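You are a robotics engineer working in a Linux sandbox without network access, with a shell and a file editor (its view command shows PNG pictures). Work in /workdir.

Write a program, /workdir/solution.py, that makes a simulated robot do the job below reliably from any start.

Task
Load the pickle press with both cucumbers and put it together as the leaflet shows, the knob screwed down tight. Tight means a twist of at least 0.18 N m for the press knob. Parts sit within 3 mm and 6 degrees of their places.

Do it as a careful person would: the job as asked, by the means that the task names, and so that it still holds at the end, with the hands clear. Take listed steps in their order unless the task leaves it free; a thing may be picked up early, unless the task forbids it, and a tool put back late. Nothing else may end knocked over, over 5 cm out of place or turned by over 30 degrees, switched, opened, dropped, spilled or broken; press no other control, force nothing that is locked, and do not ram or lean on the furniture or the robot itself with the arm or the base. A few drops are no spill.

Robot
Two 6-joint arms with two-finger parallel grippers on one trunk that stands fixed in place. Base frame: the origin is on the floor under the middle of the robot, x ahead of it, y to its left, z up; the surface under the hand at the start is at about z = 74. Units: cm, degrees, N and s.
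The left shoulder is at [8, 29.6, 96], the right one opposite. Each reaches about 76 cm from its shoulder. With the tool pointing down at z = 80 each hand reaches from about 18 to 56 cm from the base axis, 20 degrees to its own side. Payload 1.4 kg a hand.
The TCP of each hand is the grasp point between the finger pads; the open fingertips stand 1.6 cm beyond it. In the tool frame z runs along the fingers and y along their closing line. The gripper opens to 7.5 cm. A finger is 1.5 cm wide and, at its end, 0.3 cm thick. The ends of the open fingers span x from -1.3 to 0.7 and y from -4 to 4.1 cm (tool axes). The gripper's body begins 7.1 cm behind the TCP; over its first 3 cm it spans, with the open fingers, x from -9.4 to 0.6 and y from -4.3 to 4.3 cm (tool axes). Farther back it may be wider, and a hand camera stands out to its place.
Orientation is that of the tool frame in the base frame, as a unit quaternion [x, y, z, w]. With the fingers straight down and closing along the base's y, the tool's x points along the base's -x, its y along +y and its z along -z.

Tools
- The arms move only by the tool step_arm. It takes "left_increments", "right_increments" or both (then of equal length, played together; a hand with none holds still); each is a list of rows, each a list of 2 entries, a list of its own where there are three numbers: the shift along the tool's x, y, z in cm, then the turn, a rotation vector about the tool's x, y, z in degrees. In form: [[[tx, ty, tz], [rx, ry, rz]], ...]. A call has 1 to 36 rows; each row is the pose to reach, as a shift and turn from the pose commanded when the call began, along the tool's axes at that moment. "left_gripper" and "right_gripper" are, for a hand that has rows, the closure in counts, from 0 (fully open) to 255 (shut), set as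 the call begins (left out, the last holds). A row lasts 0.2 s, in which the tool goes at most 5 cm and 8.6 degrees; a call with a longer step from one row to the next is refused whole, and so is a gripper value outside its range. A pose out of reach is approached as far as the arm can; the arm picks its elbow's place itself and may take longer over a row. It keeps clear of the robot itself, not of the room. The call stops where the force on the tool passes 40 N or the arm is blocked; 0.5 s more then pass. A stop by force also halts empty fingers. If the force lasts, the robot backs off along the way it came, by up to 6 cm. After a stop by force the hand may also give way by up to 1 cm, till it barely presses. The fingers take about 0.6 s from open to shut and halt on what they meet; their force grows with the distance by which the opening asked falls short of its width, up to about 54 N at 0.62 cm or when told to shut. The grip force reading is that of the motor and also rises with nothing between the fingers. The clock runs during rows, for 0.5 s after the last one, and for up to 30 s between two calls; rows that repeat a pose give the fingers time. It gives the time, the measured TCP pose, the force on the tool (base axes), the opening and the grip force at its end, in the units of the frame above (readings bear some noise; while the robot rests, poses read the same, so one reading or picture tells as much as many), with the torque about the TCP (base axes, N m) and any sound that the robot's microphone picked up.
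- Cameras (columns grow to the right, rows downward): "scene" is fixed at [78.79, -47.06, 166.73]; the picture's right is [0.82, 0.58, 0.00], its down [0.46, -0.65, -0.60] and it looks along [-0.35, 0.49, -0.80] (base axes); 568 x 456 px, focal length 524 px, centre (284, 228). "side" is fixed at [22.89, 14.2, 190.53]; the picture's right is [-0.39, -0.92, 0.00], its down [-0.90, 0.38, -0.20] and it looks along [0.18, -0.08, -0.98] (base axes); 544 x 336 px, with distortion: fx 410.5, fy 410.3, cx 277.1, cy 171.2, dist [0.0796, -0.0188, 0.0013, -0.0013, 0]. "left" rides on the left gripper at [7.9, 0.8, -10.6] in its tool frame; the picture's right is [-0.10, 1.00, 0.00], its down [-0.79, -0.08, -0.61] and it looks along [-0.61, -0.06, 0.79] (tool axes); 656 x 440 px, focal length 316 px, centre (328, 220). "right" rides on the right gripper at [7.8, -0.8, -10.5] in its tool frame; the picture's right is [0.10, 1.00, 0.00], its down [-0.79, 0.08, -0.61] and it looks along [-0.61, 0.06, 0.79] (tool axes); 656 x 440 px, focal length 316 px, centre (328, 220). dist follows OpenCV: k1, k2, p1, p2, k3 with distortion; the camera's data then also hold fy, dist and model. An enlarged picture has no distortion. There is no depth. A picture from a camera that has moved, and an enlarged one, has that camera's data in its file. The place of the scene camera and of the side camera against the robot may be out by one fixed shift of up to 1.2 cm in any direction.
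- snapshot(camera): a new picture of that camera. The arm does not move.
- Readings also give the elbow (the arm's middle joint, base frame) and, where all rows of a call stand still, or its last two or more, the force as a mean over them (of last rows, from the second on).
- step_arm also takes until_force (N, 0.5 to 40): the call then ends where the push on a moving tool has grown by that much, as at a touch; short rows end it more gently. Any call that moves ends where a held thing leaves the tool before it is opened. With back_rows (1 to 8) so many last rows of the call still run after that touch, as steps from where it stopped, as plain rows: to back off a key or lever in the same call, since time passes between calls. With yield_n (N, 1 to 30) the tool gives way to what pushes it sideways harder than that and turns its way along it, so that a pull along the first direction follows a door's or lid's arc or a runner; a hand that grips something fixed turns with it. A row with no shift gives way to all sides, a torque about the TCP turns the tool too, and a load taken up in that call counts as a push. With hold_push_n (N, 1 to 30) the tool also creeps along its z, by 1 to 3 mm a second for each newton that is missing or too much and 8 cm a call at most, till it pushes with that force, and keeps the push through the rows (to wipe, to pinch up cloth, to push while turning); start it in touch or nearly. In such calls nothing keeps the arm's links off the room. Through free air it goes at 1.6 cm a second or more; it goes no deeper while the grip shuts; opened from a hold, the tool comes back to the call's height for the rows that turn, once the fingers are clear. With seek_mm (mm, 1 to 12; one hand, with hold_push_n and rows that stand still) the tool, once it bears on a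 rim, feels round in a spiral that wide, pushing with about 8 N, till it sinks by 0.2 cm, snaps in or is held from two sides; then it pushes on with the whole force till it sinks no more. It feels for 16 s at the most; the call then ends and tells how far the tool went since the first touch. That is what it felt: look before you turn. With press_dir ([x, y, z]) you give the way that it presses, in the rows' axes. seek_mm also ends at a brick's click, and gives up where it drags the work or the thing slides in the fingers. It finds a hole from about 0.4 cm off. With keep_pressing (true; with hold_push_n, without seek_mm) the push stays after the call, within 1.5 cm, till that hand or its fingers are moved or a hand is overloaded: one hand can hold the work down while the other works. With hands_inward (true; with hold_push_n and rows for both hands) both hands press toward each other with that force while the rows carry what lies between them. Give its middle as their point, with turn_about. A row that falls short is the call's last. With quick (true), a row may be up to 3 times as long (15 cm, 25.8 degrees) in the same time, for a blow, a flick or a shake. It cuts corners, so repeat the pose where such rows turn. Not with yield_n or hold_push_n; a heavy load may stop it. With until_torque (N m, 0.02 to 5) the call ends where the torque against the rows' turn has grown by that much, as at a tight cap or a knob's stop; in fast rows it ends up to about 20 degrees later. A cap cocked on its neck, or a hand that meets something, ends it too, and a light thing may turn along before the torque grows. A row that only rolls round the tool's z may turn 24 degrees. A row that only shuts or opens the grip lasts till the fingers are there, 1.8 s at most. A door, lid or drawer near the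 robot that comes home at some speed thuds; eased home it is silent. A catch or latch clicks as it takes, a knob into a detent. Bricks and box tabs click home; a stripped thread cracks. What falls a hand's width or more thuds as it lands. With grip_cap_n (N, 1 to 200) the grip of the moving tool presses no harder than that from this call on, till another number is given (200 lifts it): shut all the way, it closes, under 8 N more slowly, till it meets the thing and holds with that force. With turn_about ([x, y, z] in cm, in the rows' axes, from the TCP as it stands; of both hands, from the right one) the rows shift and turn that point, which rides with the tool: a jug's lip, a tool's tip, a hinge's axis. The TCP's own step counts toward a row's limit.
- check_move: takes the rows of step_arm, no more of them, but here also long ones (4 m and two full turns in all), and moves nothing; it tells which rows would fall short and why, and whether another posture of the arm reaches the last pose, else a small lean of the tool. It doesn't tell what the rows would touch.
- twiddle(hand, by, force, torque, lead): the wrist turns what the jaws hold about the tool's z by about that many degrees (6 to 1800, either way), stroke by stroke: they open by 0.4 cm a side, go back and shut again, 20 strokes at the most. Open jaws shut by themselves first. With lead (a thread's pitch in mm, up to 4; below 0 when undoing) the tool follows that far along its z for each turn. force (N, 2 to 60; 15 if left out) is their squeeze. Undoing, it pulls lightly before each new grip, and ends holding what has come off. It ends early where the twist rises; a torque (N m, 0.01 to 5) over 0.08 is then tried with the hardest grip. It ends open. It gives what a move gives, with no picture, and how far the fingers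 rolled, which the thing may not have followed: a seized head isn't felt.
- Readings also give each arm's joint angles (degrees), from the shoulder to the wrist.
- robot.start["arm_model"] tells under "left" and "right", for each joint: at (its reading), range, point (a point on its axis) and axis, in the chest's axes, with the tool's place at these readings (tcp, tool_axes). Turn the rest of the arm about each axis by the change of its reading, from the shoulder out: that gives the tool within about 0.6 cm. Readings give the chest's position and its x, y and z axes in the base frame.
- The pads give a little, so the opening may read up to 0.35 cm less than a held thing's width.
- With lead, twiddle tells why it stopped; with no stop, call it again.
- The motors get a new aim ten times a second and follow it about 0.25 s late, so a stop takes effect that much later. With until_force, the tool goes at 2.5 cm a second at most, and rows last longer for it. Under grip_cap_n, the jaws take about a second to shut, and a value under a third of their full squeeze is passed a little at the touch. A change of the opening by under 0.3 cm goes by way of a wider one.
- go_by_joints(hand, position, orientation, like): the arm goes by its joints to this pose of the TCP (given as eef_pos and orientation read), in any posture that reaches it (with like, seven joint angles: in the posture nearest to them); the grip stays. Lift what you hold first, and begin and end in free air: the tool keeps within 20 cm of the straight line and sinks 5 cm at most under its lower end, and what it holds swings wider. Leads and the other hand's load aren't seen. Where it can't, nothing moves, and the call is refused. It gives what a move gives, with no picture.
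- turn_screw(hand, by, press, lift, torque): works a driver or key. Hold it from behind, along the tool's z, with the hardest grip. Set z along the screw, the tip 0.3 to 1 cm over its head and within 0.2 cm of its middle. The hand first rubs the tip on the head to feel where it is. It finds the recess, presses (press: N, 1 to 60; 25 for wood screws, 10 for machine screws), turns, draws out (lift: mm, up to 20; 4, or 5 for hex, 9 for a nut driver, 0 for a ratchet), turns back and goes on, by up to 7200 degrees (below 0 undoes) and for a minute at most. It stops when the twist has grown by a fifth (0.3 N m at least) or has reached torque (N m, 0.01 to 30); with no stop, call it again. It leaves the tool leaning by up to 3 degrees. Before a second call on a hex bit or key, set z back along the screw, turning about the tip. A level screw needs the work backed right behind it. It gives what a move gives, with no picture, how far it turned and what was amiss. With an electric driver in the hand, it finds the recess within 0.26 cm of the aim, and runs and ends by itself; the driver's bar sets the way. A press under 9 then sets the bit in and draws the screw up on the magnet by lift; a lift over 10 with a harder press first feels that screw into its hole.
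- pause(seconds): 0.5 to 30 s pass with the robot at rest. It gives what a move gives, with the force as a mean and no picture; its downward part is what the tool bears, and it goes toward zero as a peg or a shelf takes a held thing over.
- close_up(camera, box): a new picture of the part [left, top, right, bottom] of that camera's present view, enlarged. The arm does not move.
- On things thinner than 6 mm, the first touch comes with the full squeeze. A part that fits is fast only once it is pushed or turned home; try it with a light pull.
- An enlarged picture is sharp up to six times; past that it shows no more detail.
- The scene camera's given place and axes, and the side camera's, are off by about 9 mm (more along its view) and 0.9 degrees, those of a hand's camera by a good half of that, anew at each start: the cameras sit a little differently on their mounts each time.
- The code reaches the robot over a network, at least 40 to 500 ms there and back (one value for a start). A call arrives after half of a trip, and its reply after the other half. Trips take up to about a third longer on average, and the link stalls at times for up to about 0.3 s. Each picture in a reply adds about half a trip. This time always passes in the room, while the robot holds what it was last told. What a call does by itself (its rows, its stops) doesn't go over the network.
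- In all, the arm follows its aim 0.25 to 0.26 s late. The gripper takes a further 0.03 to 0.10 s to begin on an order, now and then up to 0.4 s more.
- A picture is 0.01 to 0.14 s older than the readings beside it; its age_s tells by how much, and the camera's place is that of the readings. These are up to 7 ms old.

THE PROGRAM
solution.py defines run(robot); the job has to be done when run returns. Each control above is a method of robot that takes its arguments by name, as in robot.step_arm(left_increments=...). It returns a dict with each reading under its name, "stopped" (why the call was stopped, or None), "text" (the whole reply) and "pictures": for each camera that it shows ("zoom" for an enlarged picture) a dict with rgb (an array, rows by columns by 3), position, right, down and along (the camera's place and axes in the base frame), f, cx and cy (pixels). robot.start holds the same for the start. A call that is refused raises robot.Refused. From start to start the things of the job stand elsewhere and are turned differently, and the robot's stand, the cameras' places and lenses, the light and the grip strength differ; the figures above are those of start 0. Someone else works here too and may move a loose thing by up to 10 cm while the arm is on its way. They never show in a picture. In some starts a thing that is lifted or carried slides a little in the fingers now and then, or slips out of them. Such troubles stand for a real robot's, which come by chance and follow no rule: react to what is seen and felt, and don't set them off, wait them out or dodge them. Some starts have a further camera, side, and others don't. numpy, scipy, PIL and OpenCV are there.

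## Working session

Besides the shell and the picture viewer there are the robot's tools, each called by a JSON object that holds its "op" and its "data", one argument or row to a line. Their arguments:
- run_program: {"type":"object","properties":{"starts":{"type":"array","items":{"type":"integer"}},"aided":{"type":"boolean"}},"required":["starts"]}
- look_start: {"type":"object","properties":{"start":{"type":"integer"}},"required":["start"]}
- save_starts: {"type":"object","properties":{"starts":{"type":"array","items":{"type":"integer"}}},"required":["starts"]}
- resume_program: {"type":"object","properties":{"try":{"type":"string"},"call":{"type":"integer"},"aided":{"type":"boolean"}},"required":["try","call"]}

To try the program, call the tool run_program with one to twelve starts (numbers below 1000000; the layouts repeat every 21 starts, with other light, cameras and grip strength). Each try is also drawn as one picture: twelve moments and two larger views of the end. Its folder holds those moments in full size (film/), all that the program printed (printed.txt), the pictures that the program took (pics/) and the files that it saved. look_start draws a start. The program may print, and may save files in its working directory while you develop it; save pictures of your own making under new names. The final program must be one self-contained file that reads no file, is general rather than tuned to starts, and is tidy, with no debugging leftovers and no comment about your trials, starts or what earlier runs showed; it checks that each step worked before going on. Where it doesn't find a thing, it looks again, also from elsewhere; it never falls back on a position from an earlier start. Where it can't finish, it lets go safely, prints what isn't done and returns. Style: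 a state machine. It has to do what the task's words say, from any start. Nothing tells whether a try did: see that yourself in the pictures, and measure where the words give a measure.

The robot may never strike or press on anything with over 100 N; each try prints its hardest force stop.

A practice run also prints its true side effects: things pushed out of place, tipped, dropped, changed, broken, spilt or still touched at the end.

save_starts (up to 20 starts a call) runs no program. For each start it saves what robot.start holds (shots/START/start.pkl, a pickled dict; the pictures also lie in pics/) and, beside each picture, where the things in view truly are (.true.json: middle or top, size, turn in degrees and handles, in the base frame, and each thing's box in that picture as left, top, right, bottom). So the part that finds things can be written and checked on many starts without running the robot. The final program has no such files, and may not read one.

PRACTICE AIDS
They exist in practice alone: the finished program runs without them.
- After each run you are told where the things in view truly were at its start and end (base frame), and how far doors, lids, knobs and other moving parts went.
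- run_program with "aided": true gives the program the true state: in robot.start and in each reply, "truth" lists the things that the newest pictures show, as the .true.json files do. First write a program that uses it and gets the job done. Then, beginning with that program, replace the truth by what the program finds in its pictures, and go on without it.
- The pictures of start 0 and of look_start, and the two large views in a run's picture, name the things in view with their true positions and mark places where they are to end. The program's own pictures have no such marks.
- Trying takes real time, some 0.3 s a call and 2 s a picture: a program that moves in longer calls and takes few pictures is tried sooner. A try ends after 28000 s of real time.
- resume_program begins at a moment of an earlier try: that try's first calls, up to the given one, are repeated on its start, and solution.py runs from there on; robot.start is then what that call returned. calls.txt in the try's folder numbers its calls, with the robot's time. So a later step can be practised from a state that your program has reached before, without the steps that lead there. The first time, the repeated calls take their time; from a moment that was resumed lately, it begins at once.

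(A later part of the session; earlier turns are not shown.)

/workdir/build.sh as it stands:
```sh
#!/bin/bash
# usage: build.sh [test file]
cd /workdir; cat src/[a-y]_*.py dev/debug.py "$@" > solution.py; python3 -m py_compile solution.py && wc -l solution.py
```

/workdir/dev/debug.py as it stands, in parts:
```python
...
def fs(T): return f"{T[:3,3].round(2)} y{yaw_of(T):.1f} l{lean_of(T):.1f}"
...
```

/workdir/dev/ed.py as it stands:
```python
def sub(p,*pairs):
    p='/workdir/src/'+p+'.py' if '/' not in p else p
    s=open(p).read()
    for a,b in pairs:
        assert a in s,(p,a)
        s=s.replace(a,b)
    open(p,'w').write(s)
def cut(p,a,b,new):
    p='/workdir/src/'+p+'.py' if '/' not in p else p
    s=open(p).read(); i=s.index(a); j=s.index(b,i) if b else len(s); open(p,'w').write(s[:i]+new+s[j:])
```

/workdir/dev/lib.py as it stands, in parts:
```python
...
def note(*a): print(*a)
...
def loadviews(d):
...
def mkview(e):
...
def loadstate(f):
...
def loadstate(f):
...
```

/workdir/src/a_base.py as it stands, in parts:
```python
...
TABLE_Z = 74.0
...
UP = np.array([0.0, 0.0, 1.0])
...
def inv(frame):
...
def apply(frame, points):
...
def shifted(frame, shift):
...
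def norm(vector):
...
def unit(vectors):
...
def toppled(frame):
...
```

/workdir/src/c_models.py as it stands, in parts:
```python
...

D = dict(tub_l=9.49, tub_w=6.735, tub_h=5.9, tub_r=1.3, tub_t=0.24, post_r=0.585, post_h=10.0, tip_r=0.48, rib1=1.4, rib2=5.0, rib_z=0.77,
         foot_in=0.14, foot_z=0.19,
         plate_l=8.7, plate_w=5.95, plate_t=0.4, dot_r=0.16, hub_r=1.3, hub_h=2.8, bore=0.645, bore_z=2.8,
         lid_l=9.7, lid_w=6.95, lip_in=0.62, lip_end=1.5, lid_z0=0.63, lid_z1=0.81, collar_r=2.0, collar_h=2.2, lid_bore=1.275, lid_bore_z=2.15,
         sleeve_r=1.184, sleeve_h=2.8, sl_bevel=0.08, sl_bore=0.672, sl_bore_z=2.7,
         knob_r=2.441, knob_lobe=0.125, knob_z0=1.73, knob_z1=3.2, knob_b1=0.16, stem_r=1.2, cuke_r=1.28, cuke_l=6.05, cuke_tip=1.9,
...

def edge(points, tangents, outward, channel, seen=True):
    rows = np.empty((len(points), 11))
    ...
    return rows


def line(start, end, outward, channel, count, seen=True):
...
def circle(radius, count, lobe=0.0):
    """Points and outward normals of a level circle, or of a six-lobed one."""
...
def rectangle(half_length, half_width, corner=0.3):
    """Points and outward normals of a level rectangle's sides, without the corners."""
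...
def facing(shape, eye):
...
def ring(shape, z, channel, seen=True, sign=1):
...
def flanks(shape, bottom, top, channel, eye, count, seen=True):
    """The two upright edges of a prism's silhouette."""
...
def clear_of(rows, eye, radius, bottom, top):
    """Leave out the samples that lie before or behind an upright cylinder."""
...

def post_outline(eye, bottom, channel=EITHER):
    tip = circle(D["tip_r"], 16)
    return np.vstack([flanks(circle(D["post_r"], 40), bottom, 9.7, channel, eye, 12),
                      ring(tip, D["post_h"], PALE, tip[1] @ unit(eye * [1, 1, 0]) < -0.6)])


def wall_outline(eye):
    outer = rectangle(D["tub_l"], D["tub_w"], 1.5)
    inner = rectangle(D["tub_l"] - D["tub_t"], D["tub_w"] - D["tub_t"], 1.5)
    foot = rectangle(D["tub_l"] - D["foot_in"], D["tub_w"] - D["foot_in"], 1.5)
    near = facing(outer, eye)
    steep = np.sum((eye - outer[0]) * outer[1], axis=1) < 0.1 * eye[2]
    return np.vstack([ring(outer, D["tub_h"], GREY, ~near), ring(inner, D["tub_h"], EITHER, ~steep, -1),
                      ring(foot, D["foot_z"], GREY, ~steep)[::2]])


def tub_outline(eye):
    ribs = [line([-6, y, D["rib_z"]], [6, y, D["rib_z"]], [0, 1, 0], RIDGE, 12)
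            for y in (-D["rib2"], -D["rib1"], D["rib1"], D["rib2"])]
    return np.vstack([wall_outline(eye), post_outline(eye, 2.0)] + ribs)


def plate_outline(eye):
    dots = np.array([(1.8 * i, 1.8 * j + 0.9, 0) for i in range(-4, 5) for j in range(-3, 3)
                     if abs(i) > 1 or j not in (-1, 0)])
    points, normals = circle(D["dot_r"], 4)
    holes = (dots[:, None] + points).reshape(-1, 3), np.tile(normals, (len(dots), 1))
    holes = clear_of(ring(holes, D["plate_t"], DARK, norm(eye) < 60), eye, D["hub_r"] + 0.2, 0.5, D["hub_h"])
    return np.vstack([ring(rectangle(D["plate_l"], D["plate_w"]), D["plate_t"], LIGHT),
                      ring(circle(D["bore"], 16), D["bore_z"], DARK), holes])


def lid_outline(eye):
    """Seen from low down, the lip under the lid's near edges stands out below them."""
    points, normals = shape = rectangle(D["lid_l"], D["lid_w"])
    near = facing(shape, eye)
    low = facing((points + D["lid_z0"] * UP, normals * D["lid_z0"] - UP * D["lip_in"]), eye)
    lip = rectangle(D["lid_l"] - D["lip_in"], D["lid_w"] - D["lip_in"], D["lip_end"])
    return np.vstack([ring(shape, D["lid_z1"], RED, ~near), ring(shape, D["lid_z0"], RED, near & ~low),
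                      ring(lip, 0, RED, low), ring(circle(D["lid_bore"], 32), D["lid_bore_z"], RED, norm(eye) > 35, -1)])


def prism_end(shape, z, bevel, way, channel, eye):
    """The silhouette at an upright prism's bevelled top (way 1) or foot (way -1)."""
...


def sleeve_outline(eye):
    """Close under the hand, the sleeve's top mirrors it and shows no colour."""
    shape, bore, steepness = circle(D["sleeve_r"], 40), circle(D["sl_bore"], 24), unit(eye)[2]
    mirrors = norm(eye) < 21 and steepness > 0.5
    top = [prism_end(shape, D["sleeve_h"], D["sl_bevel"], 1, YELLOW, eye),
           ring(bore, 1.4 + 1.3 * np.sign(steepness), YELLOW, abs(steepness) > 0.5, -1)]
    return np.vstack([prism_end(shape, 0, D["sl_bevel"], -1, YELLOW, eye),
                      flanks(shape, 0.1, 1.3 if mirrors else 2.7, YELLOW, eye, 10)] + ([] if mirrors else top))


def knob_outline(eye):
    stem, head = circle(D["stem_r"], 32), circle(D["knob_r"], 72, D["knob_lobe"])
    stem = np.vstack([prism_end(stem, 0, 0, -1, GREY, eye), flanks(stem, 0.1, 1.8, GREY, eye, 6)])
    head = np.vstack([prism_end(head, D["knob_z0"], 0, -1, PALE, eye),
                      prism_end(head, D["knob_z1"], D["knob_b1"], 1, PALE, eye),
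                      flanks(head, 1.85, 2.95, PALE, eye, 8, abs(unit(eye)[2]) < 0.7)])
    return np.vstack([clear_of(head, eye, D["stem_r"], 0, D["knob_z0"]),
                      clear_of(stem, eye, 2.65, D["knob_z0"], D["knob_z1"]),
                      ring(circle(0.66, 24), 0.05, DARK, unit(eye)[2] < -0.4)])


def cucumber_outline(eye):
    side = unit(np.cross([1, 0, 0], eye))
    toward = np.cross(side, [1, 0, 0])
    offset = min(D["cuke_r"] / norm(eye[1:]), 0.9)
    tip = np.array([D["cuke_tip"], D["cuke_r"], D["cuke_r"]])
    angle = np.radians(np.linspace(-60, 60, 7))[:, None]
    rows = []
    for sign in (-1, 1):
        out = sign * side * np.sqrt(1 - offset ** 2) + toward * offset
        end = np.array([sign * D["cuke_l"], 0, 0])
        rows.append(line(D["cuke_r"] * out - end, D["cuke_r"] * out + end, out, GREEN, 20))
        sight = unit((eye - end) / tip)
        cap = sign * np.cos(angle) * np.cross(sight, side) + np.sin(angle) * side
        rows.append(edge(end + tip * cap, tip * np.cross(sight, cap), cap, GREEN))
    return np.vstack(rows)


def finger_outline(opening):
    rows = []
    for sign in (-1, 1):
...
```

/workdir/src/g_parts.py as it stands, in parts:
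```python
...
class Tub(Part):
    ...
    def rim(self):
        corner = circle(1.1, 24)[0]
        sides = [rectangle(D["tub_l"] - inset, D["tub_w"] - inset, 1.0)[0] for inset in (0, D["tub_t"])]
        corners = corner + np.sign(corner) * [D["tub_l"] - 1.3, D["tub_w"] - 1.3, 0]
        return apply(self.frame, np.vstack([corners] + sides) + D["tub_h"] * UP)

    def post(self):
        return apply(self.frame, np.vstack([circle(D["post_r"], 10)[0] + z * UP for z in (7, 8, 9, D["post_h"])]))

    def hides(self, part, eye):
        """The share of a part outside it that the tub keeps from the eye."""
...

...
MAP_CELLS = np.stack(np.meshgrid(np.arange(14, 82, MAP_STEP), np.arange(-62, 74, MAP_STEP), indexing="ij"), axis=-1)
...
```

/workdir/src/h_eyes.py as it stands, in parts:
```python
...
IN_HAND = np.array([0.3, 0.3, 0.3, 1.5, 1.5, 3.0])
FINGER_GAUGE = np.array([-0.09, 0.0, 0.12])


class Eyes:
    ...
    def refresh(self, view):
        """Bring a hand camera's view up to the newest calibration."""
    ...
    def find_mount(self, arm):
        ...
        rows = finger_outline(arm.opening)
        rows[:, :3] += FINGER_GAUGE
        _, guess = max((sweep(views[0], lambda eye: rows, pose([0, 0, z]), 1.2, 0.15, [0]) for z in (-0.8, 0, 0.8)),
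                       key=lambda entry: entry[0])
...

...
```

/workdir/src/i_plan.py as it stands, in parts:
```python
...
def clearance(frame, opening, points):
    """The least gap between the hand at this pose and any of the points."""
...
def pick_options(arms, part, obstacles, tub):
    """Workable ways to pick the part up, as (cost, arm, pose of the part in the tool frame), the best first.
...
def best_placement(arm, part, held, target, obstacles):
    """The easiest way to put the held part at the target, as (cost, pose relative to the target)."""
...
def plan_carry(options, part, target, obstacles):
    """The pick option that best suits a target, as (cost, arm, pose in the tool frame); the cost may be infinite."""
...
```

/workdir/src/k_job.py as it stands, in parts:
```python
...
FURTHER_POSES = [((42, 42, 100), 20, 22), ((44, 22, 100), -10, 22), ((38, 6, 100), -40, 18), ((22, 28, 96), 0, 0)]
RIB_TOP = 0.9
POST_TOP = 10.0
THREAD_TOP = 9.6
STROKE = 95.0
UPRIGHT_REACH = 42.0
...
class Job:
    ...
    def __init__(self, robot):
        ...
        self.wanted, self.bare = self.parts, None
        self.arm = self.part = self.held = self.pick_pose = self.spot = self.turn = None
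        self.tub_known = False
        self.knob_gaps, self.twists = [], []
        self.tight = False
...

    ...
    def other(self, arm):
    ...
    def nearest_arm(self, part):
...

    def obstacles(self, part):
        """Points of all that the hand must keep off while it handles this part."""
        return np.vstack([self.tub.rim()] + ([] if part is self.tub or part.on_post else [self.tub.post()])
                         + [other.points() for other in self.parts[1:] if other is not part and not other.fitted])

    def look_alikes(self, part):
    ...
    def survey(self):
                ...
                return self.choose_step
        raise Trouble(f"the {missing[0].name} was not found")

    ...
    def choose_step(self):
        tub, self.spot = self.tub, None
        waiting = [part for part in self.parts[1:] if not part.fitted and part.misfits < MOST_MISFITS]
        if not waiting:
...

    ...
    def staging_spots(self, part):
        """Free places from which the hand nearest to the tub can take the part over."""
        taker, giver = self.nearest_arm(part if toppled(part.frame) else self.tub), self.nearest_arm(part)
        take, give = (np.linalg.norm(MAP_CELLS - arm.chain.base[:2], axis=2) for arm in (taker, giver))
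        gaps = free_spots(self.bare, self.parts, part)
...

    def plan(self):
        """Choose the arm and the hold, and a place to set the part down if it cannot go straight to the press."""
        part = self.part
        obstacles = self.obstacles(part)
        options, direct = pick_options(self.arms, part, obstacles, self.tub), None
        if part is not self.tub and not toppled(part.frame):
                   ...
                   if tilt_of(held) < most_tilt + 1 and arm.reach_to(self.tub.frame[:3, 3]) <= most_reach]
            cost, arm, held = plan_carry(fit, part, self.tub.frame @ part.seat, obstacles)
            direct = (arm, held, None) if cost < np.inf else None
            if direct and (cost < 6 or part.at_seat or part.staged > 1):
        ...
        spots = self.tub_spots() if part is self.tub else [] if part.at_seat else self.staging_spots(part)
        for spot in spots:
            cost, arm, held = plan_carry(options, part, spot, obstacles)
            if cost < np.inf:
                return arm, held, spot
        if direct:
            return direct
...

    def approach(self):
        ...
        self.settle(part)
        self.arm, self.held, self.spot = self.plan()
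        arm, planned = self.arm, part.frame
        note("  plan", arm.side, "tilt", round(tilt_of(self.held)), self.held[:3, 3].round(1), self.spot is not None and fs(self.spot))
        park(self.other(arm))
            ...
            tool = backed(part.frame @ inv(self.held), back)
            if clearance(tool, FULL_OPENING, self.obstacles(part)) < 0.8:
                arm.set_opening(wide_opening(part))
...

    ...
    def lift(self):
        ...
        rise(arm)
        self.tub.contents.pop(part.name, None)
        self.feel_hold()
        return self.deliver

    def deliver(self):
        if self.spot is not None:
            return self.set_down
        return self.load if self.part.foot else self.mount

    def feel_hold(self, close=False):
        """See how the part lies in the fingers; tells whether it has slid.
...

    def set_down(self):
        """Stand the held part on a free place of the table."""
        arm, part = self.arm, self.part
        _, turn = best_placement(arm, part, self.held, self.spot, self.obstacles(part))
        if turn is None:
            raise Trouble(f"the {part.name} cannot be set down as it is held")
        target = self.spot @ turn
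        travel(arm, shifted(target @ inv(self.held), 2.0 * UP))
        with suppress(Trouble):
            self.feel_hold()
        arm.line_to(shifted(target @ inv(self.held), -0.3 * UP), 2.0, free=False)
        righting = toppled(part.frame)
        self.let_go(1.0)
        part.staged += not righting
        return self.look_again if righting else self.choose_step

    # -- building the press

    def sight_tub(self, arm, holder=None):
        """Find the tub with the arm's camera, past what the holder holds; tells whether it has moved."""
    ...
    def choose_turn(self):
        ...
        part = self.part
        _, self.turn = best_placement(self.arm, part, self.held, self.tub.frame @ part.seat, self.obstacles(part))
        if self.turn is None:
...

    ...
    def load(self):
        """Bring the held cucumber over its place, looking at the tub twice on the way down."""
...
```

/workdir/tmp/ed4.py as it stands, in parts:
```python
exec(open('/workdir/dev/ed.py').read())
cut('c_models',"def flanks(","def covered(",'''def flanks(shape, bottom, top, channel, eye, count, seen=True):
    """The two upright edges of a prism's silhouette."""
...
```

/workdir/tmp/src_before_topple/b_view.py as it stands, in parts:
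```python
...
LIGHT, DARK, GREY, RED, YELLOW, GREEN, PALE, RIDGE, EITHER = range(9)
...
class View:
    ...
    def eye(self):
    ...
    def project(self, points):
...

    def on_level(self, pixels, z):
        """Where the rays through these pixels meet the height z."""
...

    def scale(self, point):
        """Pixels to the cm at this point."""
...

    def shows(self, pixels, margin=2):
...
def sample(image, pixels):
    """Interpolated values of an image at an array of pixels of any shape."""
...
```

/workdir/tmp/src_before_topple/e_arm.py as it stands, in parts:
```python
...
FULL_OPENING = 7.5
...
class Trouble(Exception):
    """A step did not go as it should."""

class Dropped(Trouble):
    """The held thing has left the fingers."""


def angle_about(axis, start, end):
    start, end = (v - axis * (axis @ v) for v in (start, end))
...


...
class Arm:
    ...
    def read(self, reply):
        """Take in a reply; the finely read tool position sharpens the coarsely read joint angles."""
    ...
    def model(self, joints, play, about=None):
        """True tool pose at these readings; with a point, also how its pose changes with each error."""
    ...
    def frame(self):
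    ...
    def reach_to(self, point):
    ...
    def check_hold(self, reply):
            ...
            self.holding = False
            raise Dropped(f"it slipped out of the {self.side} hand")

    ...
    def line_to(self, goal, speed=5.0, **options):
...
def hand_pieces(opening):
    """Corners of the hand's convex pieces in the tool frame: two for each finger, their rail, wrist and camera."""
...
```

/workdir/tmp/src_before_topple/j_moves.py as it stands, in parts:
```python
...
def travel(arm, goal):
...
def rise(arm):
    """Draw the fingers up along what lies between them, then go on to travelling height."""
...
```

```bash
cd /workdir && cat > tmp/bare.py <<'E'
exec(open('/workdir/dev/lib.py').read())
d=sys.argv[1]
job=loadstate(sys.argv[2])
V=loadviews(d)
ks=sorted(V)
import pickle
ents=[]
with open(d+'/views.pkl','rb') as f:
    while True:
        try: e=pickle.load(f)
        except EOFError: break
        if e['call']<27: ents.append(e)
ims=[]
for e in ents:
    if e['f']>330 and e['posture'] : continue
    v=mkview(e)
    if v.posture: job.eyes.refresh(v)
    else: v.frame=shifted(v.frame,job.eyes.shifts.get(v.camera,0))
    px=v.project(np.dstack([MAP_CELLS,np.full(MAP_CELLS.shape[:2],TABLE_Z)]))
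    im=np.dstack([sample(v.rgb[:,:,k].astype(np.float32),px) for k in (2,1,0)])*v.shows(px)[...,None]
    im=im.astype(np.uint8)
    cs,_=cv2.findContours(job.bare.astype(np.uint8),cv2.RETR_LIST,cv2.CHAIN_APPROX_NONE)
    im=np.ascontiguousarray(im)
    cv2.drawContours(im,cs,-1,(255,0,255),1)
    ims.append(cv2.resize(im[::-1,::-1],None,fx=2,fy=2))
while len(ims)%2: ims.append(ims[0]*0)
cv2.imwrite('tmp/o.png',np.vstack([np.hstack(ims[i:i+2]) for i in range(0,len(ims),2)]))
E
./py tmp/bare.py runs/033_start39 runs/033_start39/s0263_approach.pkl
```

```text
(no output)
```

View /workdir/tmp/o.png

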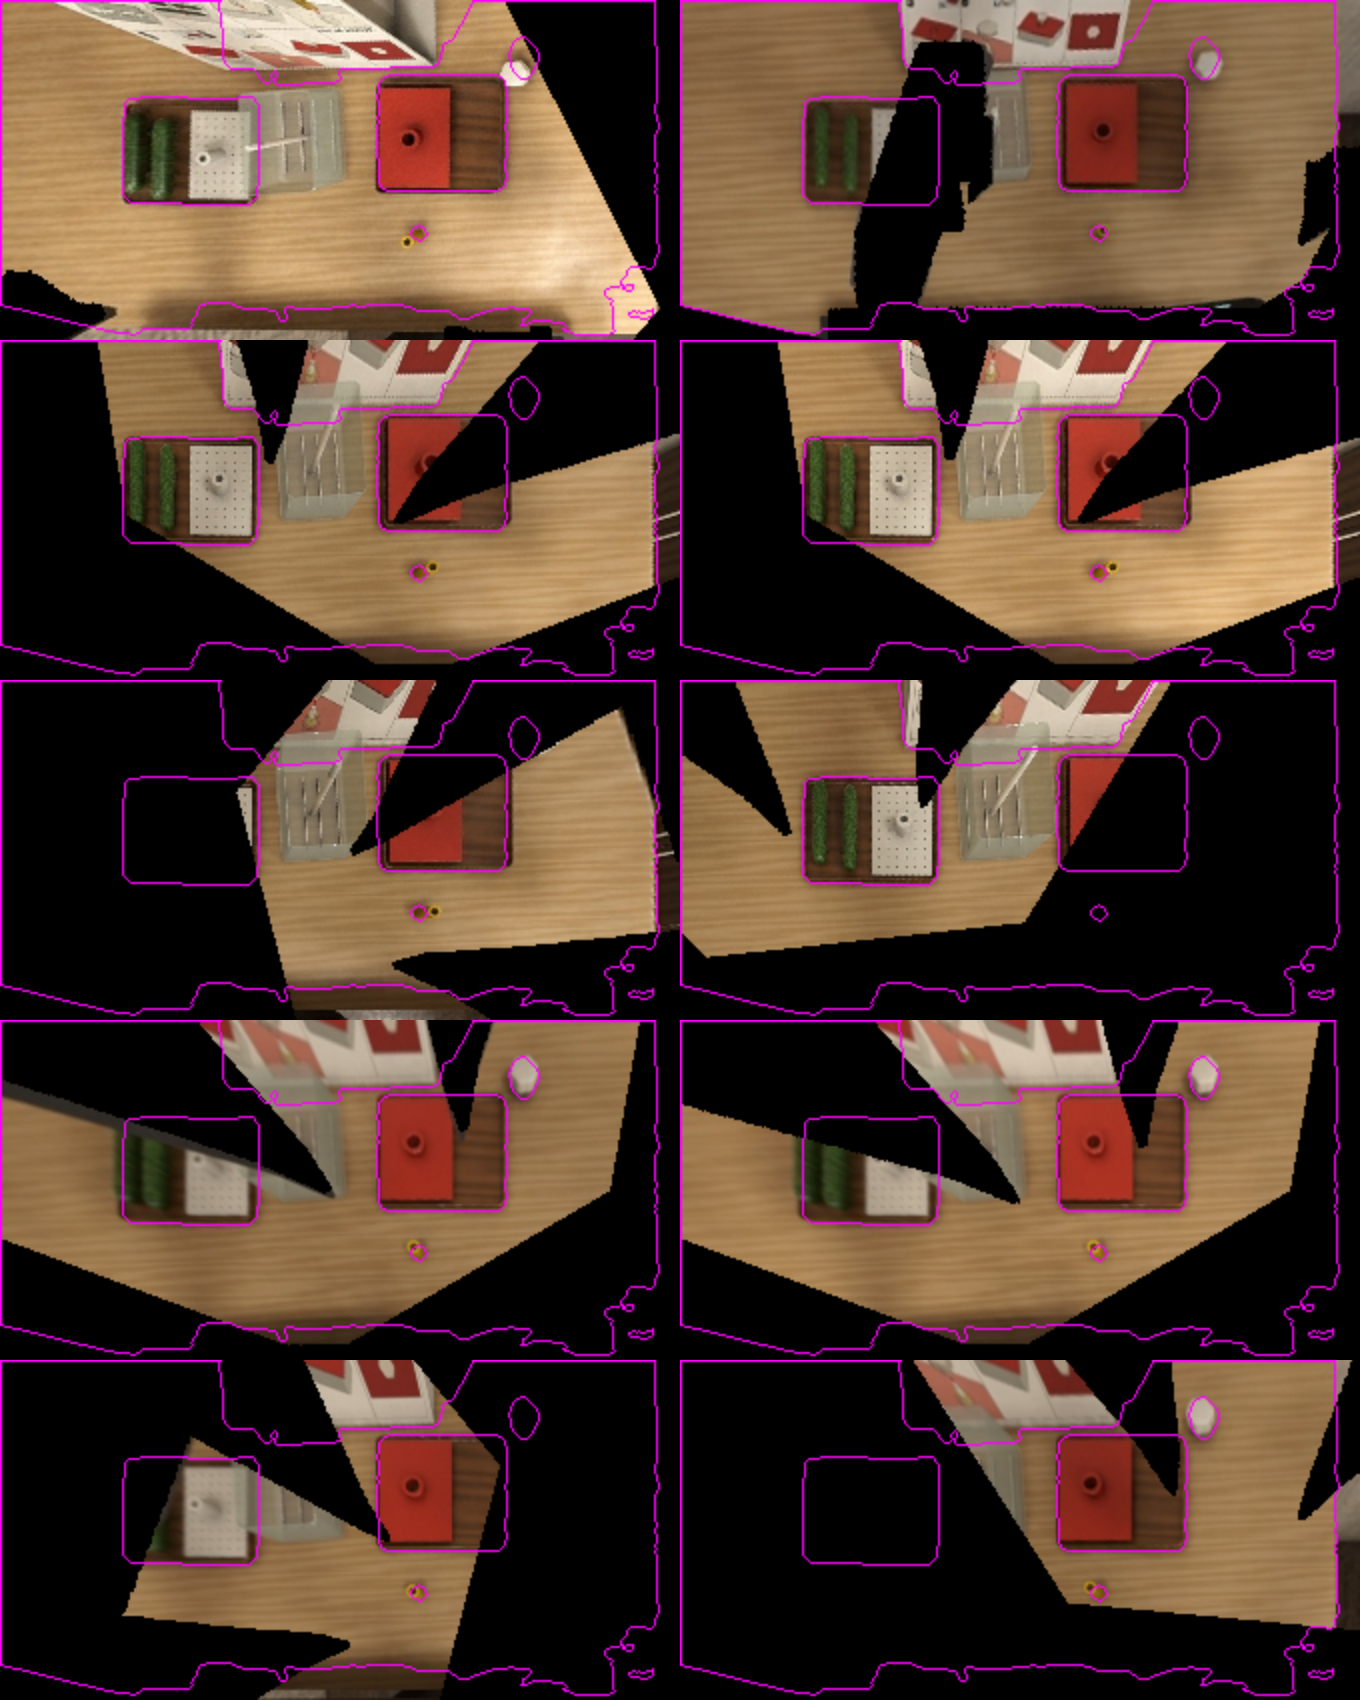

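```bash
cd /workdir && sed -n 299,345p runs/033_start39/notes.txt | cut -c1-220; grep -E "^(27[3-9]|28[0-3]) " runs/033_start39/moves.txt | cut -c1-300; ls runs/033_start39/v027*; grep -E "^ *(27[6-9]|280)" runs/033_start39/calls.txt | cut -c1-200
```

```text
263 539s STATE choose_step lid right
263 539s STATE approach knob right
263 539s   plan right tilt 45 [1.6 0.  2.4] [25.6 17.6 74. ] y-13.7 l0.0
266 548s   fit knob [ 67.19 -30.56  74.02] y-22.1 l0.5 m0.83 v1.00 [0.07 0.02 0.03 0.22 0.25 0.59]
266 548s   sight knob [ 67.19 -30.56  74.02] y-22.1 l0.0 truth [([67.2, -30.7, 75.6], -22.0, 0, 74.0)]
268 551s   fit knob [ 67.3  -30.4   73.97] y-21.6 l0.4 m0.78 v1.00 [0.05 0.02 0.02 0.2  0.22 0.76]
268 551s   sight knob [ 67.3  -30.4   73.97] y-21.6 l0.0 truth [([67.2, -30.7, 75.6], -22.0, 0, 74.0)]
268 551s STATE grasp knob right
271 556s   grasp miss [ 0.08 -0.14  0.08]
272 560s   gripped 4.88 35.9
272 560s STATE lift knob right
275 564s   fit held knob [ 67.89 -30.82  87.2 ] y-10.5 l10.6 m0.37 v0.85 [0.09 0.05 0.03 0.57 0.45 2.67]
275 564s   in hand [ 0.64 -0.35 -0.61  3.89  9.63 11.04] truth [([67.2, -30.7, 89.4], -22.0, 0, 87.7)]
275 564s TROUBLE the knob is not in the fingers as it should be
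275 564s STATE recover knob right
276 567s STATE deliver knob right
276 567s STATE set_down knob right
278 575s   fit held knob [25.44 17.89 76.55] y101.6 l0.8 m0.78 v0.68 [0.02 0.06 0.02 0.27 0.31 1.9 ]
278 575s   in hand [-0.29  0.69 -0.09  1.91  0.35  0.52] truth [([25.4, 17.4, 78.3], 101.0, 1, 76.5)]
278 575s   SLID [-0.35  0.07  0.55 -0.29 -1.85 -0.39]
279 578s   before release [25.89 17.78 76.07] y100.8 l0.8 [([25.6, 17.4, 78.0], 100.0, 2, 76.2)] tub [([31.7, 1.0, 79.0], 4.0, 0, 74.0)]
281 581s   opened ['[-2.92 14.14 -0.9 ] y36.0 l0.0 t90'] tub [([31.7, 1.0, 79.0], 4.0, 0, 74.0)]
284 587s STATE choose_step knob right
284 587s STATE approach knob right
284 587s   plan left tilt 0 [0. 0. 3.] False
288 600s   fit knob [27.89 14.99 75.8 ] y94.9 l0.1 m0.27 v0.78 [0.06 0.06 0.17 0.93 0.94 1.41]
289 600s TROUBLE the knob is not where it was
289 600s STATE recover knob left
292 605s STATE look_again knob left
292 605s LOOK AGAIN knob [([27.8, 14.9, 76.5], 40.0, 90, 73.1)]
295 608s   fit knob [28.33 12.98 76.81] y-175.1 l81.4 m0.33 v1.00 [0.08 0.03 0.13 0.89 1.19 1.3 ]
297 608s   fit knob [26.73 16.43 76.79] y40.0 l89.4 m0.83 v1.00 [0.03 0.03 0.08 0.56 0.6  0.24]
297 608s   sight knob [26.73 16.43 76.79] y40.0 l89.4 truth [([27.8, 14.9, 76.5], 40.0, 90, 73.1)]
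297 608s STATE choose_step knob left
297 608s STATE approach knob left
297 608s   plan right tilt 49 [-1.9  0.   2.3] [38.8 18.4 74. ] y40.0 l89.4
302 628s   fit knob [26.91 16.25 76.66] y40.5 l89.9 m0.57 v1.00 [0.06 0.07 0.05 0.7  0.59 1.43]
303 628s TROUBLE the knob is not where it was
303 628s STATE recover knob right
308 637s STATE look_again knob right
308 637s LOOK AGAIN knob [([27.8, 14.9, 76.5], 40.0, 90, 73.1)]
311 642s   fit knob [27.02 16.4  76.45] y39.3 l88.7 m0.88 v1.00 [0.03 0.04 0.09 0.61 0.83 0.23]
311 642s   sight knob [27.02 16.4  76.45] y39.3 l88.7 truth [([27.8, 14.9, 76.5], 40.0, 90, 73.1)]
311 642s STATE choose_step knob right
311 642s STATE approach knob right
311 642s   plan left tilt 109 [ 2.3  0.  -0. ] [34.8 51.6 74. ] y39.3 l88.7
315 656s   fit knob [26.96 16.21 76.37] y41.8 l89.4 m0.80 v1.00 [0.02 0.03 0.05 0.38 0.43 0.34]
273 right 5 0 at [  3.2  59.4  65.7  13.4 108.   18. ] step [-0.   -3.29 -0.89  4.17 -0.   -0.  ] lead [-0.33 -1.32 -1.27  0.84 -0.45 -0.64] off [-0.03  0.82 -0.34  0.29 -0.3  -0.1 ]
274 right 7 1 at [  3.2  52.5  52.8  33.3 108.   18. ] step [ -0.01  -7.76 -12.64  19.56   0.27   0.06] lead [-0.33 -1.32 -1.27  0.84  0.72  0.68] off [-0.04  0.28  0.03 -0.04  0.12  0.04]
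276 right 1 0 at [  3.1  52.6  52.9  33.3 108.1  18. ] step [0. 0. 0. 0. 0. 0.] lead [ 0.06 -0.07 -0.43  0.09  0.13  0.02] off [ 0.14  0.18 -0.14 -0.03 -0.01 -0.07]
277 right 34 1 at [ 61.3  43.   97.9   2.2  62.2 -31.4] step [ 58.05  -9.77  45.07 -31.07 -45.89 -49.3 ] lead [ 0.44  1.32  0.42 -0.67  0.72  0.68] off [ 0.31 -1.33  0.14  1.57  1.59  1.  ]
279 right 8 0 at [ 61.5  45.6  97.8   1.2  63.4 -31.7] step [-0.27  4.03 -0.13 -2.56 -0.41 -1.46] lead [-0.35  1.63  0.36 -0.98 -0.49 -0.68] off [ 0.13 -3.32 -0.38  2.78  1.84  1.3 ]
280 right 1 0 at [ 61.6  42.3  97.5   4.   65.2 -30.4] step [0. 0. 0. 0. 0. 0.] lead [-0.02  0.11 -0.47 -0.08 -0.04 -0.16] off [-0.   -0.27  0.    0.09  0.2   0.1 ]
282 right 5 0 at [ 61.6  38.3  96.    9.2  65.4 -30.3] step [-0.02 -3.74 -1.44  5.17 -0.01 -0.01] lead [-0.02 -1.42 -1.29  0.82 -0.04 -0.16] off [ 0.03 -0.12 -0.02 -0.02 -0.01 -0.08]
283 right 6 1 at [ 61.4  30.7  87.   25.9  65.3 -30.5] step [-0.23 -7.46 -9.03 16.69 -0.13 -0.14] lead [-0.35 -1.42 -1.29  0.82 -0.49 -0.68] off [-0.15 -0.09 -0.62  0.35 -0.07 -0.17]
runs/033_start39/v0275_079_held_knob.jpg
runs/033_start39/v0278_080_held_knob.jpg
276 567.2 s step_arm
277 575.2 s step_arm
278 575.5 s close_up
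279 578.5 s step_arm
280 579.5 s step_arm
```

```bash
cd /workdir && cat > tmp/c1.py <<'E'
exec(open('/workdir/dev/lib.py').read())
job=loadstate('runs/033_start39/s0276_set_down.pkl')
arm=job.arm
j=np.array([61.5,45.6,97.8,1.2,63.4,-31.7])+[0.13,-3.32,-0.38,2.78,1.84,1.3]
T=arm.model(j,arm.play)
print(apply(inv(job.tub.frame)@T,hand_pieces(5)[-1]).round(1))
E
./py tmp/c1.py; ls runs/033_start39/film
```

```text
[[-4.4  9.  14.3]
 [-4.3  8.1 15.3]
 [-5.2  2.8  6.2]
 [-5.   0.6  6.7]
 [-5.   0.9  9. ]
 [-3.4  9.1 14.3]
 [-3.3  8.2 15.3]
 [-1.   3.3  6.3]
 [-0.8  1.1  6.8]
 [-0.9  1.4  9.1]]
00_0s.png
01_40s.png
02_88s.png
03_136s.png
04_200s.png
05_289s.png
06_358s.png
07_506s.png
08_698s.png
09_915s.png
10_1022s.png
11_1167s.png
```

```bash
cd /workdir && cp -r src tmp/src_bak033 && cat > tmp/e1.py <<'E'
exec(open('/workdir/dev/ed.py').read())
sub('g_parts',
('''    def hides(self, part, eye):''','''    def top(self):
        grid = np.array([(x, y, TUB_HEIGHT) for x in np.linspace(-8.5, 8.5, 13) for y in np.linspace(-5.7, 5.7, 9)])
        return apply(self.frame, grid + UP)

    def hides(self, part, eye):'''),
('''        sides = [rectangle(D["tub_l"] - inset, D["tub_w"] - inset, 1.0)[0] for inset in (0, D["tub_t"])]
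        corners = corner + np.sign(corner) * [D["tub_l"] - 1.3, D["tub_w"] - 1.3, 0]
        return apply(self.frame, np.vstack([corners] + sides) + D["tub_h"] * UP)''',
'''        sides = [rectangle(*TUB_HALF_SIZE - inset, 1.0)[0] for inset in (0, TUB_WALL)]
        corners = corner + np.sign(corner) * [*TUB_HALF_SIZE - 1.3, 0]
        return apply(self.frame, np.vstack([corners] + sides) + TUB_HEIGHT * UP)'''),
('''circle(D["post_r"], 10)[0] + z * UP for z in (7, 8, 9, D["post_h"])''','''circle(POST_RADIUS, 10)[0] + z * UP for z in (7, 8, 9, POST_TOP)'''),
)
cut('c_models','D = dict(','def edge(','''TUB_HALF_SIZE, TUB_HEIGHT, TUB_WALL = np.array([9.49, 6.735]), 5.9, 0.24
POST_RADIUS, POST_TOP, THREAD_TOP = 0.585, 10.0, 9.6
RIB_PLACES, RIB_TOP = (-5.0, -1.4, 1.4, 5.0), 0.9
PLATE_HALF_SIZE = np.array([8.7, 5.95])
LID_HALF_SIZE = np.array([9.7, 6.95])
FINGER_CORNERS = np.array([(0.561, -0.023, 1.456), (0.7, 0.224, 1.367), (0.678, 0.725, -1.32), (0.72, 2.294, -5.16),
                           (0.416, 2.494, -6.328), (-0.803, -0.046, 1.088), (-5.405, 0.183, -4.424)])


''')
cut('c_models','def post_outline(','def prism_end(','''def post_outline(eye, bottom, channel=EITHER):
    tip = circle(0.48, 16)
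    return np.vstack([flanks(circle(POST_RADIUS, 40), bottom, POST_TOP - 0.3, channel, eye, 12),
                      ring(tip, POST_TOP, PALE, tip[1] @ unit(eye * [1, 1, 0]) < -0.6)])


def wall_outline(eye):
    outer, inner, foot = (rectangle(*TUB_HALF_SIZE - inset, 1.5) for inset in (0, TUB_WALL, 0.14))
    near = facing(outer, eye)
    steep = np.sum((eye - outer[0]) * outer[1], axis=1) < 0.1 * eye[2]
    return np.vstack([ring(outer, TUB_HEIGHT, GREY, ~near), ring(inner, TUB_HEIGHT, EITHER, ~steep, -1),
                      ring(foot, 0.19, GREY, ~steep)[::2]])


def tub_outline(eye):
    ribs = [line([-6, y, 0.77], [6, y, 0.77], [0, 1, 0], RIDGE, 12) for y in RIB_PLACES]
    return np.vstack([wall_outline(eye), post_outline(eye, 2.0)] + ribs)


def plate_outline(eye):
    thickness, hub_radius, hub_top, bore, hole_radius, hole_pitch = 0.4, 1.3, 2.8, 0.645, 0.16, 1.8
    middles = hole_pitch * np.array([(i, j + 0.5, 0) for i in range(-4, 5) for j in range(-3, 3)
                                     if abs(i) > 1 or j not in (-1, 0)])
    points, normals = circle(hole_radius, 4)
    holes = (middles[:, None] + points).reshape(-1, 3), np.tile(normals, (len(middles), 1))
    holes = clear_of(ring(holes, thickness, DARK, norm(eye) < 60), eye, hub_radius + 0.2, 0.5, hub_top)
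    return np.vstack([ring(rectangle(*PLATE_HALF_SIZE), thickness, LIGHT), ring(circle(bore, 16), hub_top, DARK), holes])


def lid_outline(eye):
    """Seen from low down, the lip under the lid's near edges stands out below them."""
    underside, top, lip_inset, bore, collar_top = 0.63, 0.81, 0.62, 1.275, 2.15
    points, normals = shape = rectangle(*LID_HALF_SIZE)
    near = facing(shape, eye)
    low = facing((points + underside * UP, normals * underside - UP * lip_inset), eye)
    return np.vstack([ring(shape, top, RED, ~near), ring(shape, underside, RED, near & ~low),
                      ring(rectangle(*LID_HALF_SIZE - lip_inset, 1.5), 0, RED, low),
                      ring(circle(bore, 32), collar_top, RED, norm(eye) > 35, -1)])


''')
cut('c_models','def sleeve_outline(',None,'''def sleeve_outline(eye):
    """Close under the hand, the sleeve's top mirrors it and shows no colour."""
    shape, bore, height, bevel = circle(1.184, 40), circle(0.672, 24), 2.8, 0.08
    steepness = unit(eye)[2]
    mirrors = norm(eye) < 21 and steepness > 0.5
    top = [prism_end(shape, height, bevel, 1, YELLOW, eye),
           ring(bore, height - 0.1 if steepness > 0 else 0.1, YELLOW, abs(steepness) > 0.5, -1)]
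    return np.vstack([prism_end(shape, 0, bevel, -1, YELLOW, eye),
                      flanks(shape, 0.1, 1.3 if mirrors else height - 0.1, YELLOW, eye, 10)] + ([] if mirrors else top))


def knob_outline(eye):
    stem_radius, head_foot, head_top = 1.2, 1.73, 3.2
    stem, head = circle(stem_radius, 32), circle(2.441, 72, lobe=0.125)
    stem = np.vstack([prism_end(stem, 0, 0, -1, GREY, eye), flanks(stem, 0.1, 1.8, GREY, eye, 6)])
    head = np.vstack([prism_end(head, head_foot, 0, -1, PALE, eye), prism_end(head, head_top, 0.16, 1, PALE, eye),
                      flanks(head, 1.85, 2.95, PALE, eye, 8, abs(unit(eye)[2]) < 0.7)])
    return np.vstack([clear_of(head, eye, stem_radius, 0, head_foot), clear_of(stem, eye, 2.65, head_foot, head_top),
                      ring(circle(0.66, 24), 0.05, DARK, unit(eye)[2] < -0.4)])


def cucumber_outline(eye):
    """A cylinder along x with a drawn-out cap at each end."""
    radius, half_length, cap_length = 1.28, 6.05, 1.9
    side = unit(np.cross([1, 0, 0], eye))
    toward = np.cross(side, [1, 0, 0])
    offset = min(radius / norm(eye[1:]), 0.9)
    tip = np.array([cap_length, radius, radius])
    angle = np.radians(np.linspace(-60, 60, 7))[:, None]
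    rows = []
    for sign in (-1, 1):
        out = sign * side * np.sqrt(1 - offset ** 2) + toward * offset
        end = np.array([sign * half_length, 0, 0])
        rows.append(line(radius * out - end, radius * out + end, out, GREEN, 20))
        sight = unit((eye - end) / tip)
        cap = sign * np.cos(angle) * np.cross(sight, side) + np.sin(angle) * side
        rows.append(edge(end + tip * cap, tip * np.cross(sight, cap), cap, GREEN))
    return np.vstack(rows)


def finger_outline(opening):
    """The edges of both fingers that their own camera sees, in the tool frame."""
    rows = []
    for sign in (-1, 1):
        corners, out = (FINGER_CORNERS + [0, opening / 2, 0]) * [1, sign, 1], np.array([0, sign, 0])
        rows += [line(corners[first], corners[last], outward, DARK, count) for first, last, outward, count in
                 ((0, 1, (1, 0, 1), 4), (1, 2, out, 14), (2, 3, out, 14), (3, 4, out, 4), (0, 5, -out, 8), (5, 6, -out, 14))]
    return np.vstack(rows)
''')
sub('h_eyes',('FINGER_GAUGE = np.array([-0.09, 0.0, 0.12])\n',''),('        rows[:, :3] += FINGER_GAUGE\n',''))
cut('b_view','    def on_level(','    def scale(','')
cut('e_arm','class Dropped(','def angle_about','')
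sub('e_arm',('raise Dropped(','raise Trouble('))
sub('k_job',('RIB_TOP = 0.9\nPOST_TOP = 10.0\nTHREAD_TOP = 9.6\n',''),
('''    def obstacles(self, part):
        """Points of all that the hand must keep off while it handles this part."""
        return np.vstack([self.tub.rim()] + ([] if part is self.tub or part.on_post else [self.tub.post()])
                         + [other.points() for other in self.parts[1:] if other is not part and not other.fitted])
''','''    def obstacles(self, part, in_tub):
        """Points of all that the hand must keep off while it handles this part inside or outside the tub."""
        points = [self.tub.rim()] + [other.points() for other in self.parts[1:] if other is not part and not other.fitted]
        if part is not self.tub and not (in_tub and part.on_post):
            points += [self.tub.post()] + ([] if in_tub else [self.tub.top()])
        return np.vstack(points)
'''),
('''        obstacles = self.obstacles(part)
        options, direct = pick_options(self.arms, part, obstacles, self.tub), None''',
'''        options, direct = pick_options(self.arms, part, self.obstacles(part, part.in_tub), self.tub), None'''),
('''plan_carry(fit, part, self.tub.frame @ part.seat, obstacles)
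            direct = (arm, held, None) if''','''plan_carry(fit, part, self.tub.frame @ part.seat, self.obstacles(part, True))
            direct = (arm, held, []) if'''),
('''        for spot in spots:
            cost, arm, held = plan_carry(options, part, spot, obstacles)
            if cost < np.inf:
                return arm, held, spot
''','''        for index, spot in enumerate(spots):
            cost, arm, held = plan_carry(options, part, spot, self.obstacles(part, False))
            if cost < np.inf:
                return arm, held, spots[index:]
'''),
('"""Choose the arm and the hold, and a place to set','"""Choose the arm and the hold, and places to set'),
('self.arm, self.held, self.spot = self.plan()','self.arm, self.held, self.spots = self.plan()'),
('self.spot is not None and fs(self.spot)','self.spots and fs(self.spots[0])'),
('clearance(tool, FULL_OPENING, self.obstacles(part)) < 0.8','clearance(tool, FULL_OPENING, self.obstacles(part, part.in_tub)) < 0.8'),
('''        if self.spot is not None:
            return self.set_down''','''        if self.spots:
            return self.set_down'''),
('''        tub, self.spot = self.tub, None
''','''        tub = self.tub
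'''),
('self.pick_pose = self.spot = self.turn','self.pick_pose = self.turn'),
('''        self.knob_gaps, self.twists = [], []''','''        self.spots, self.knob_gaps, self.twists = [], [], []'''),
('''        _, self.turn = best_placement(self.arm, part, self.held, self.tub.frame @ part.seat, self.obstacles(part))''',
'''        _, self.turn = best_placement(self.arm, part, self.held, self.tub.frame @ part.seat, self.obstacles(part, True))'''),
('''        taker, giver = self.nearest_arm(part if toppled(part.frame) else self.tub), self.nearest_arm(part)
''','''        taker = giver = self.nearest_arm(part)
        if not toppled(part.frame) and giver.reach_to(self.tub.frame[:3, 3]) > UPRIGHT_REACH:
            taker = self.nearest_arm(self.tub)
'''),
('''"""Free places from which the hand nearest to the tub can take the part over."""''','''"""Free places from which a hand that reaches the tub can take the part over."""'''),
('''        self.tub.contents.pop(part.name, None)
        self.feel_hold()
        return self.deliver''','''        self.tub.contents.pop(part.name, None)
        with suppress(Trouble):
            self.feel_hold()
        return self.deliver'''),
)
cut('k_job','    def set_down(self):','        righting = ','''    def set_down(self):
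        """Stand the held part on a free place of the table; if it doesn't get down there, go on to the next."""
        arm, part = self.arm, self.part
        for spot in self.spots[:3]:
            _, turn = best_placement(arm, part, self.held, spot, self.obstacles(part, False))
            if turn is None:
                continue
            target = spot @ turn
            travel(arm, shifted(target @ inv(self.held), 2.0 * UP))
            with suppress(Trouble):
                self.feel_hold()
            arm.line_to(shifted(target @ inv(self.held), -0.3 * UP), 2.0, free=False)
            note("  set down", (arm.frame @ self.held - target)[:3, 3].round(2))
            if (arm.frame @ self.held - target)[2, 3] < 0.7:
                break
            rise(arm)
        else:
            raise Trouble(f"the {part.name} cannot be set down as it is held")
''')
E
./py tmp/e1.py; grep -n 'D\["\|self\.spot\b' src/*.py; ./build.sh; grep -h -A4 "STATE set_down" runs/03[03]*/notes.txt | grep "before release" | cut -c1-130
```

```text
src/g_parts.py:72:        return covered(apply(inward, part.points()), apply(inward, eye), D["tub_h"], self.half_size).mean()
2289 solution.py
248 501s   before release [27.54  1.25 74.12] y37.4 l0.1 [([29.2, 1.9, 75.4], 117.0, 0, 74.0)] tub [([44.0, 17.9, 79.0], -8.0, 0, 
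337 667s   before release [27.62  1.31 74.09] y55.2 l0.5 [([29.4, 1.9, 75.7], 55.0, 1, 74.0)] tub [([44.0, 18.0, 79.0], -8.0, 0, 7
43 119s   before release [32.    0.66 74.31] y-95.9 l1.3 [([32.2, 0.4, 79.2], -97.0, 1, 74.0)] tub [([32.2, 0.4, 79.2], -97.0, 1, 
339 672s   before release [28.5  21.13 74.22] y65.9 l0.9 [([28.5, 21.0, 75.7], 66.0, 3, 73.9)] tub [([32.2, 0.5, 79.0], -97.0, 0, 
48 127s   before release [55.15  6.21 74.22] y80.5 l1.2 [([55.5, 5.5, 79.1], -101.0, 0, 74.0)] tub [([55.5, 5.5, 79.1], -101.0, 0,
71 167s   before release [29.76  7.03 74.1 ] y79.5 l1.8 [([30.2, 6.5, 79.0], -102.0, 0, 74.0)] tub [([30.2, 6.5, 79.0], -102.0, 0,
447 910s   before release [25.11 -8.54 74.08] y23.5 l0.5 [([25.1, -8.9, 75.6], -97.0, 0, 74.0)] tub [([30.3, 6.4, 79.0], -102.0, 0
467 950s   before release [36.15 25.83 75.61] y0.4 l0.3 [([36.2, 25.1, 77.4], -118.0, 2, 75.7)] tub [([30.3, 6.4, 79.0], -102.0, 0
43 120s   before release [31.98  0.29 74.2 ] y-84.9 l0.8 [([32.8, 0.0, 79.1], -85.0, 1, 74.0)] tub [([32.8, 0.0, 79.1], -85.0, 1, 
345 700s   before release [24.93 19.17 74.1 ] y68.6 l0.3 [([25.4, 19.1, 75.7], 9.0, 0, 74.0)] tub [([32.8, 0.0, 79.0], -85.0, 0, 7
48 117s   before release [32.46  0.05 74.13] y2.3 l0.5 [([32.4, 0.4, 79.1], -177.0, 1, 74.0)] tub [([32.4, 0.4, 79.1], -177.0, 1, 
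43 119s   before release [32.1   1.5  74.07] y3.4 l1.0 [([32.0, 1.3, 79.1], 4.0, 0, 74.0)] tub [([32.0, 1.3, 79.1], 4.0, 0, 74.0)]
42 128s   before release [31.34  1.09 74.1 ] y-87.2 l1.4 [([31.9, 1.1, 79.0], -87.0, 0, 74.0)] tub [([31.9, 1.1, 79.0], -87.0, 0, 
42 125s   before release [30.68 13.16 74.03] y81.9 l0.5 [([31.2, 12.5, 79.0], -99.0, 0, 74.0)] tub [([31.2, 12.5, 79.0], -99.0, 0,
50 128s   before release [31.73  9.77 74.  ] y-80.2 l0.7 [([31.6, 9.8, 79.0], -80.0, 0, 74.0)] tub [([31.6, 9.8, 79.0], -80.0, 0, 
295 573s   before release [27.94 -7.03 74.05] y-49.0 l0.6 [([28.3, -7.1, 75.7], 131.0, 1, 74.0)] tub [([31.6, 9.8, 79.0], -80.0, 0
274 564s   before release [29.58  2.9  73.87] y89.2 l0.6 [([31.3, 2.4, 75.7], -152.0, 1, 74.0)] tub [([32.3, 23.4, 79.0], 18.0, 0,
242 442s   before release [32.76  2.57 74.1 ] y51.3 l0.1 [([33.6, 2.7, 75.7], -69.0, 1, 74.0)] tub [([45.0, 20.3, 79.0], 4.0, 0, 7
204 410s   before release [29.49  2.88 74.18] y54.9 l0.3 [([30.2, 2.8, 75.4], -168.0, 0, 74.0)] tub [([45.4, 16.2, 79.0], 166.0, 0
299 592s   before release [29.57  2.7  74.16] y53.3 l0.4 [([30.5, 2.6, 75.7], 173.0, 0, 74.0)] tub [([45.4, 16.2, 79.0], 166.0, 0,
194 366s   before release [27.59  1.25 74.28] y38.2 l0.1 [([29.3, 1.9, 75.4], 117.0, 0, 74.0)] tub [([43.9, 17.7, 79.0], -8.0, 0, 
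283 521s   before release [27.52  1.21 74.11] y55.3 l0.4 [([29.2, 1.7, 75.7], 55.0, 0, 74.0)] tub [([43.9, 17.7, 79.0], -8.0, 0, 7
48 122s   before release [32.48 -0.08 74.2 ] y-96.2 l0.3 [([32.5, -0.2, 79.0], -97.0, 0, 74.0)] tub [([32.5, -0.2, 79.0], -97.0, 0
298 620s   before release [ 35.56 -52.09  74.11] y-36.6 l1.2 [([35.3, -52.1, 75.7], -40.0, 1, 74.0)] tub [([32.5, -0.2, 79.0], -97
43 107s   before release [30.23  5.35 74.05] y81.0 l0.4 [([30.4, 4.9, 79.0], -100.0, 0, 74.0)] tub [([30.4, 4.9, 79.0], -100.0, 0,
313 611s   before release [33.45 24.82 74.07] y-10.4 l0.3 [([33.8, 24.3, 75.7], -131.0, 0, 74.0)] tub [([30.4, 5.0, 79.0], -100.0,
50 125s   before release [32.33  0.08 74.17] y-85.0 l0.2 [([33.2, 0.0, 79.1], -85.0, 0, 74.0)] tub [([33.2, 0.0, 79.1], -85.0, 0, 
301 616s   before release [25.06 19.38 74.1 ] y68.7 l0.2 [([25.5, 19.3, 75.7], 9.0, 1, 74.0)] tub [([33.2, 0.0, 79.0], -85.0, 0, 7
42 113s   before release [31.67  1.03 74.09] y3.4 l0.8 [([31.7, 0.9, 79.0], 4.0, 0, 74.0)] tub [([31.7, 0.9, 79.0], 4.0, 0, 74.0)]
279 578s   before release [25.89 17.78 76.07] y100.8 l0.8 [([25.6, 17.4, 78.0], 100.0, 2, 76.2)] tub [([31.7, 1.0, 79.0], 4.0, 0, 
327 684s   before release [33.08 52.48 75.32] y56.3 l60.3 [([33.9, 51.4, 76.1], 96.0, 59, 72.4)] tub [([31.7, 1.0, 79.0], 4.0, 0, 
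350 735s   before release [27.33 58.5  74.23] y165.0 l6.2 [([27.5, 58.5, 75.8], -135.0, 6, 73.9)] tub [([31.7, 1.0, 79.0], 4.0, 0,
```

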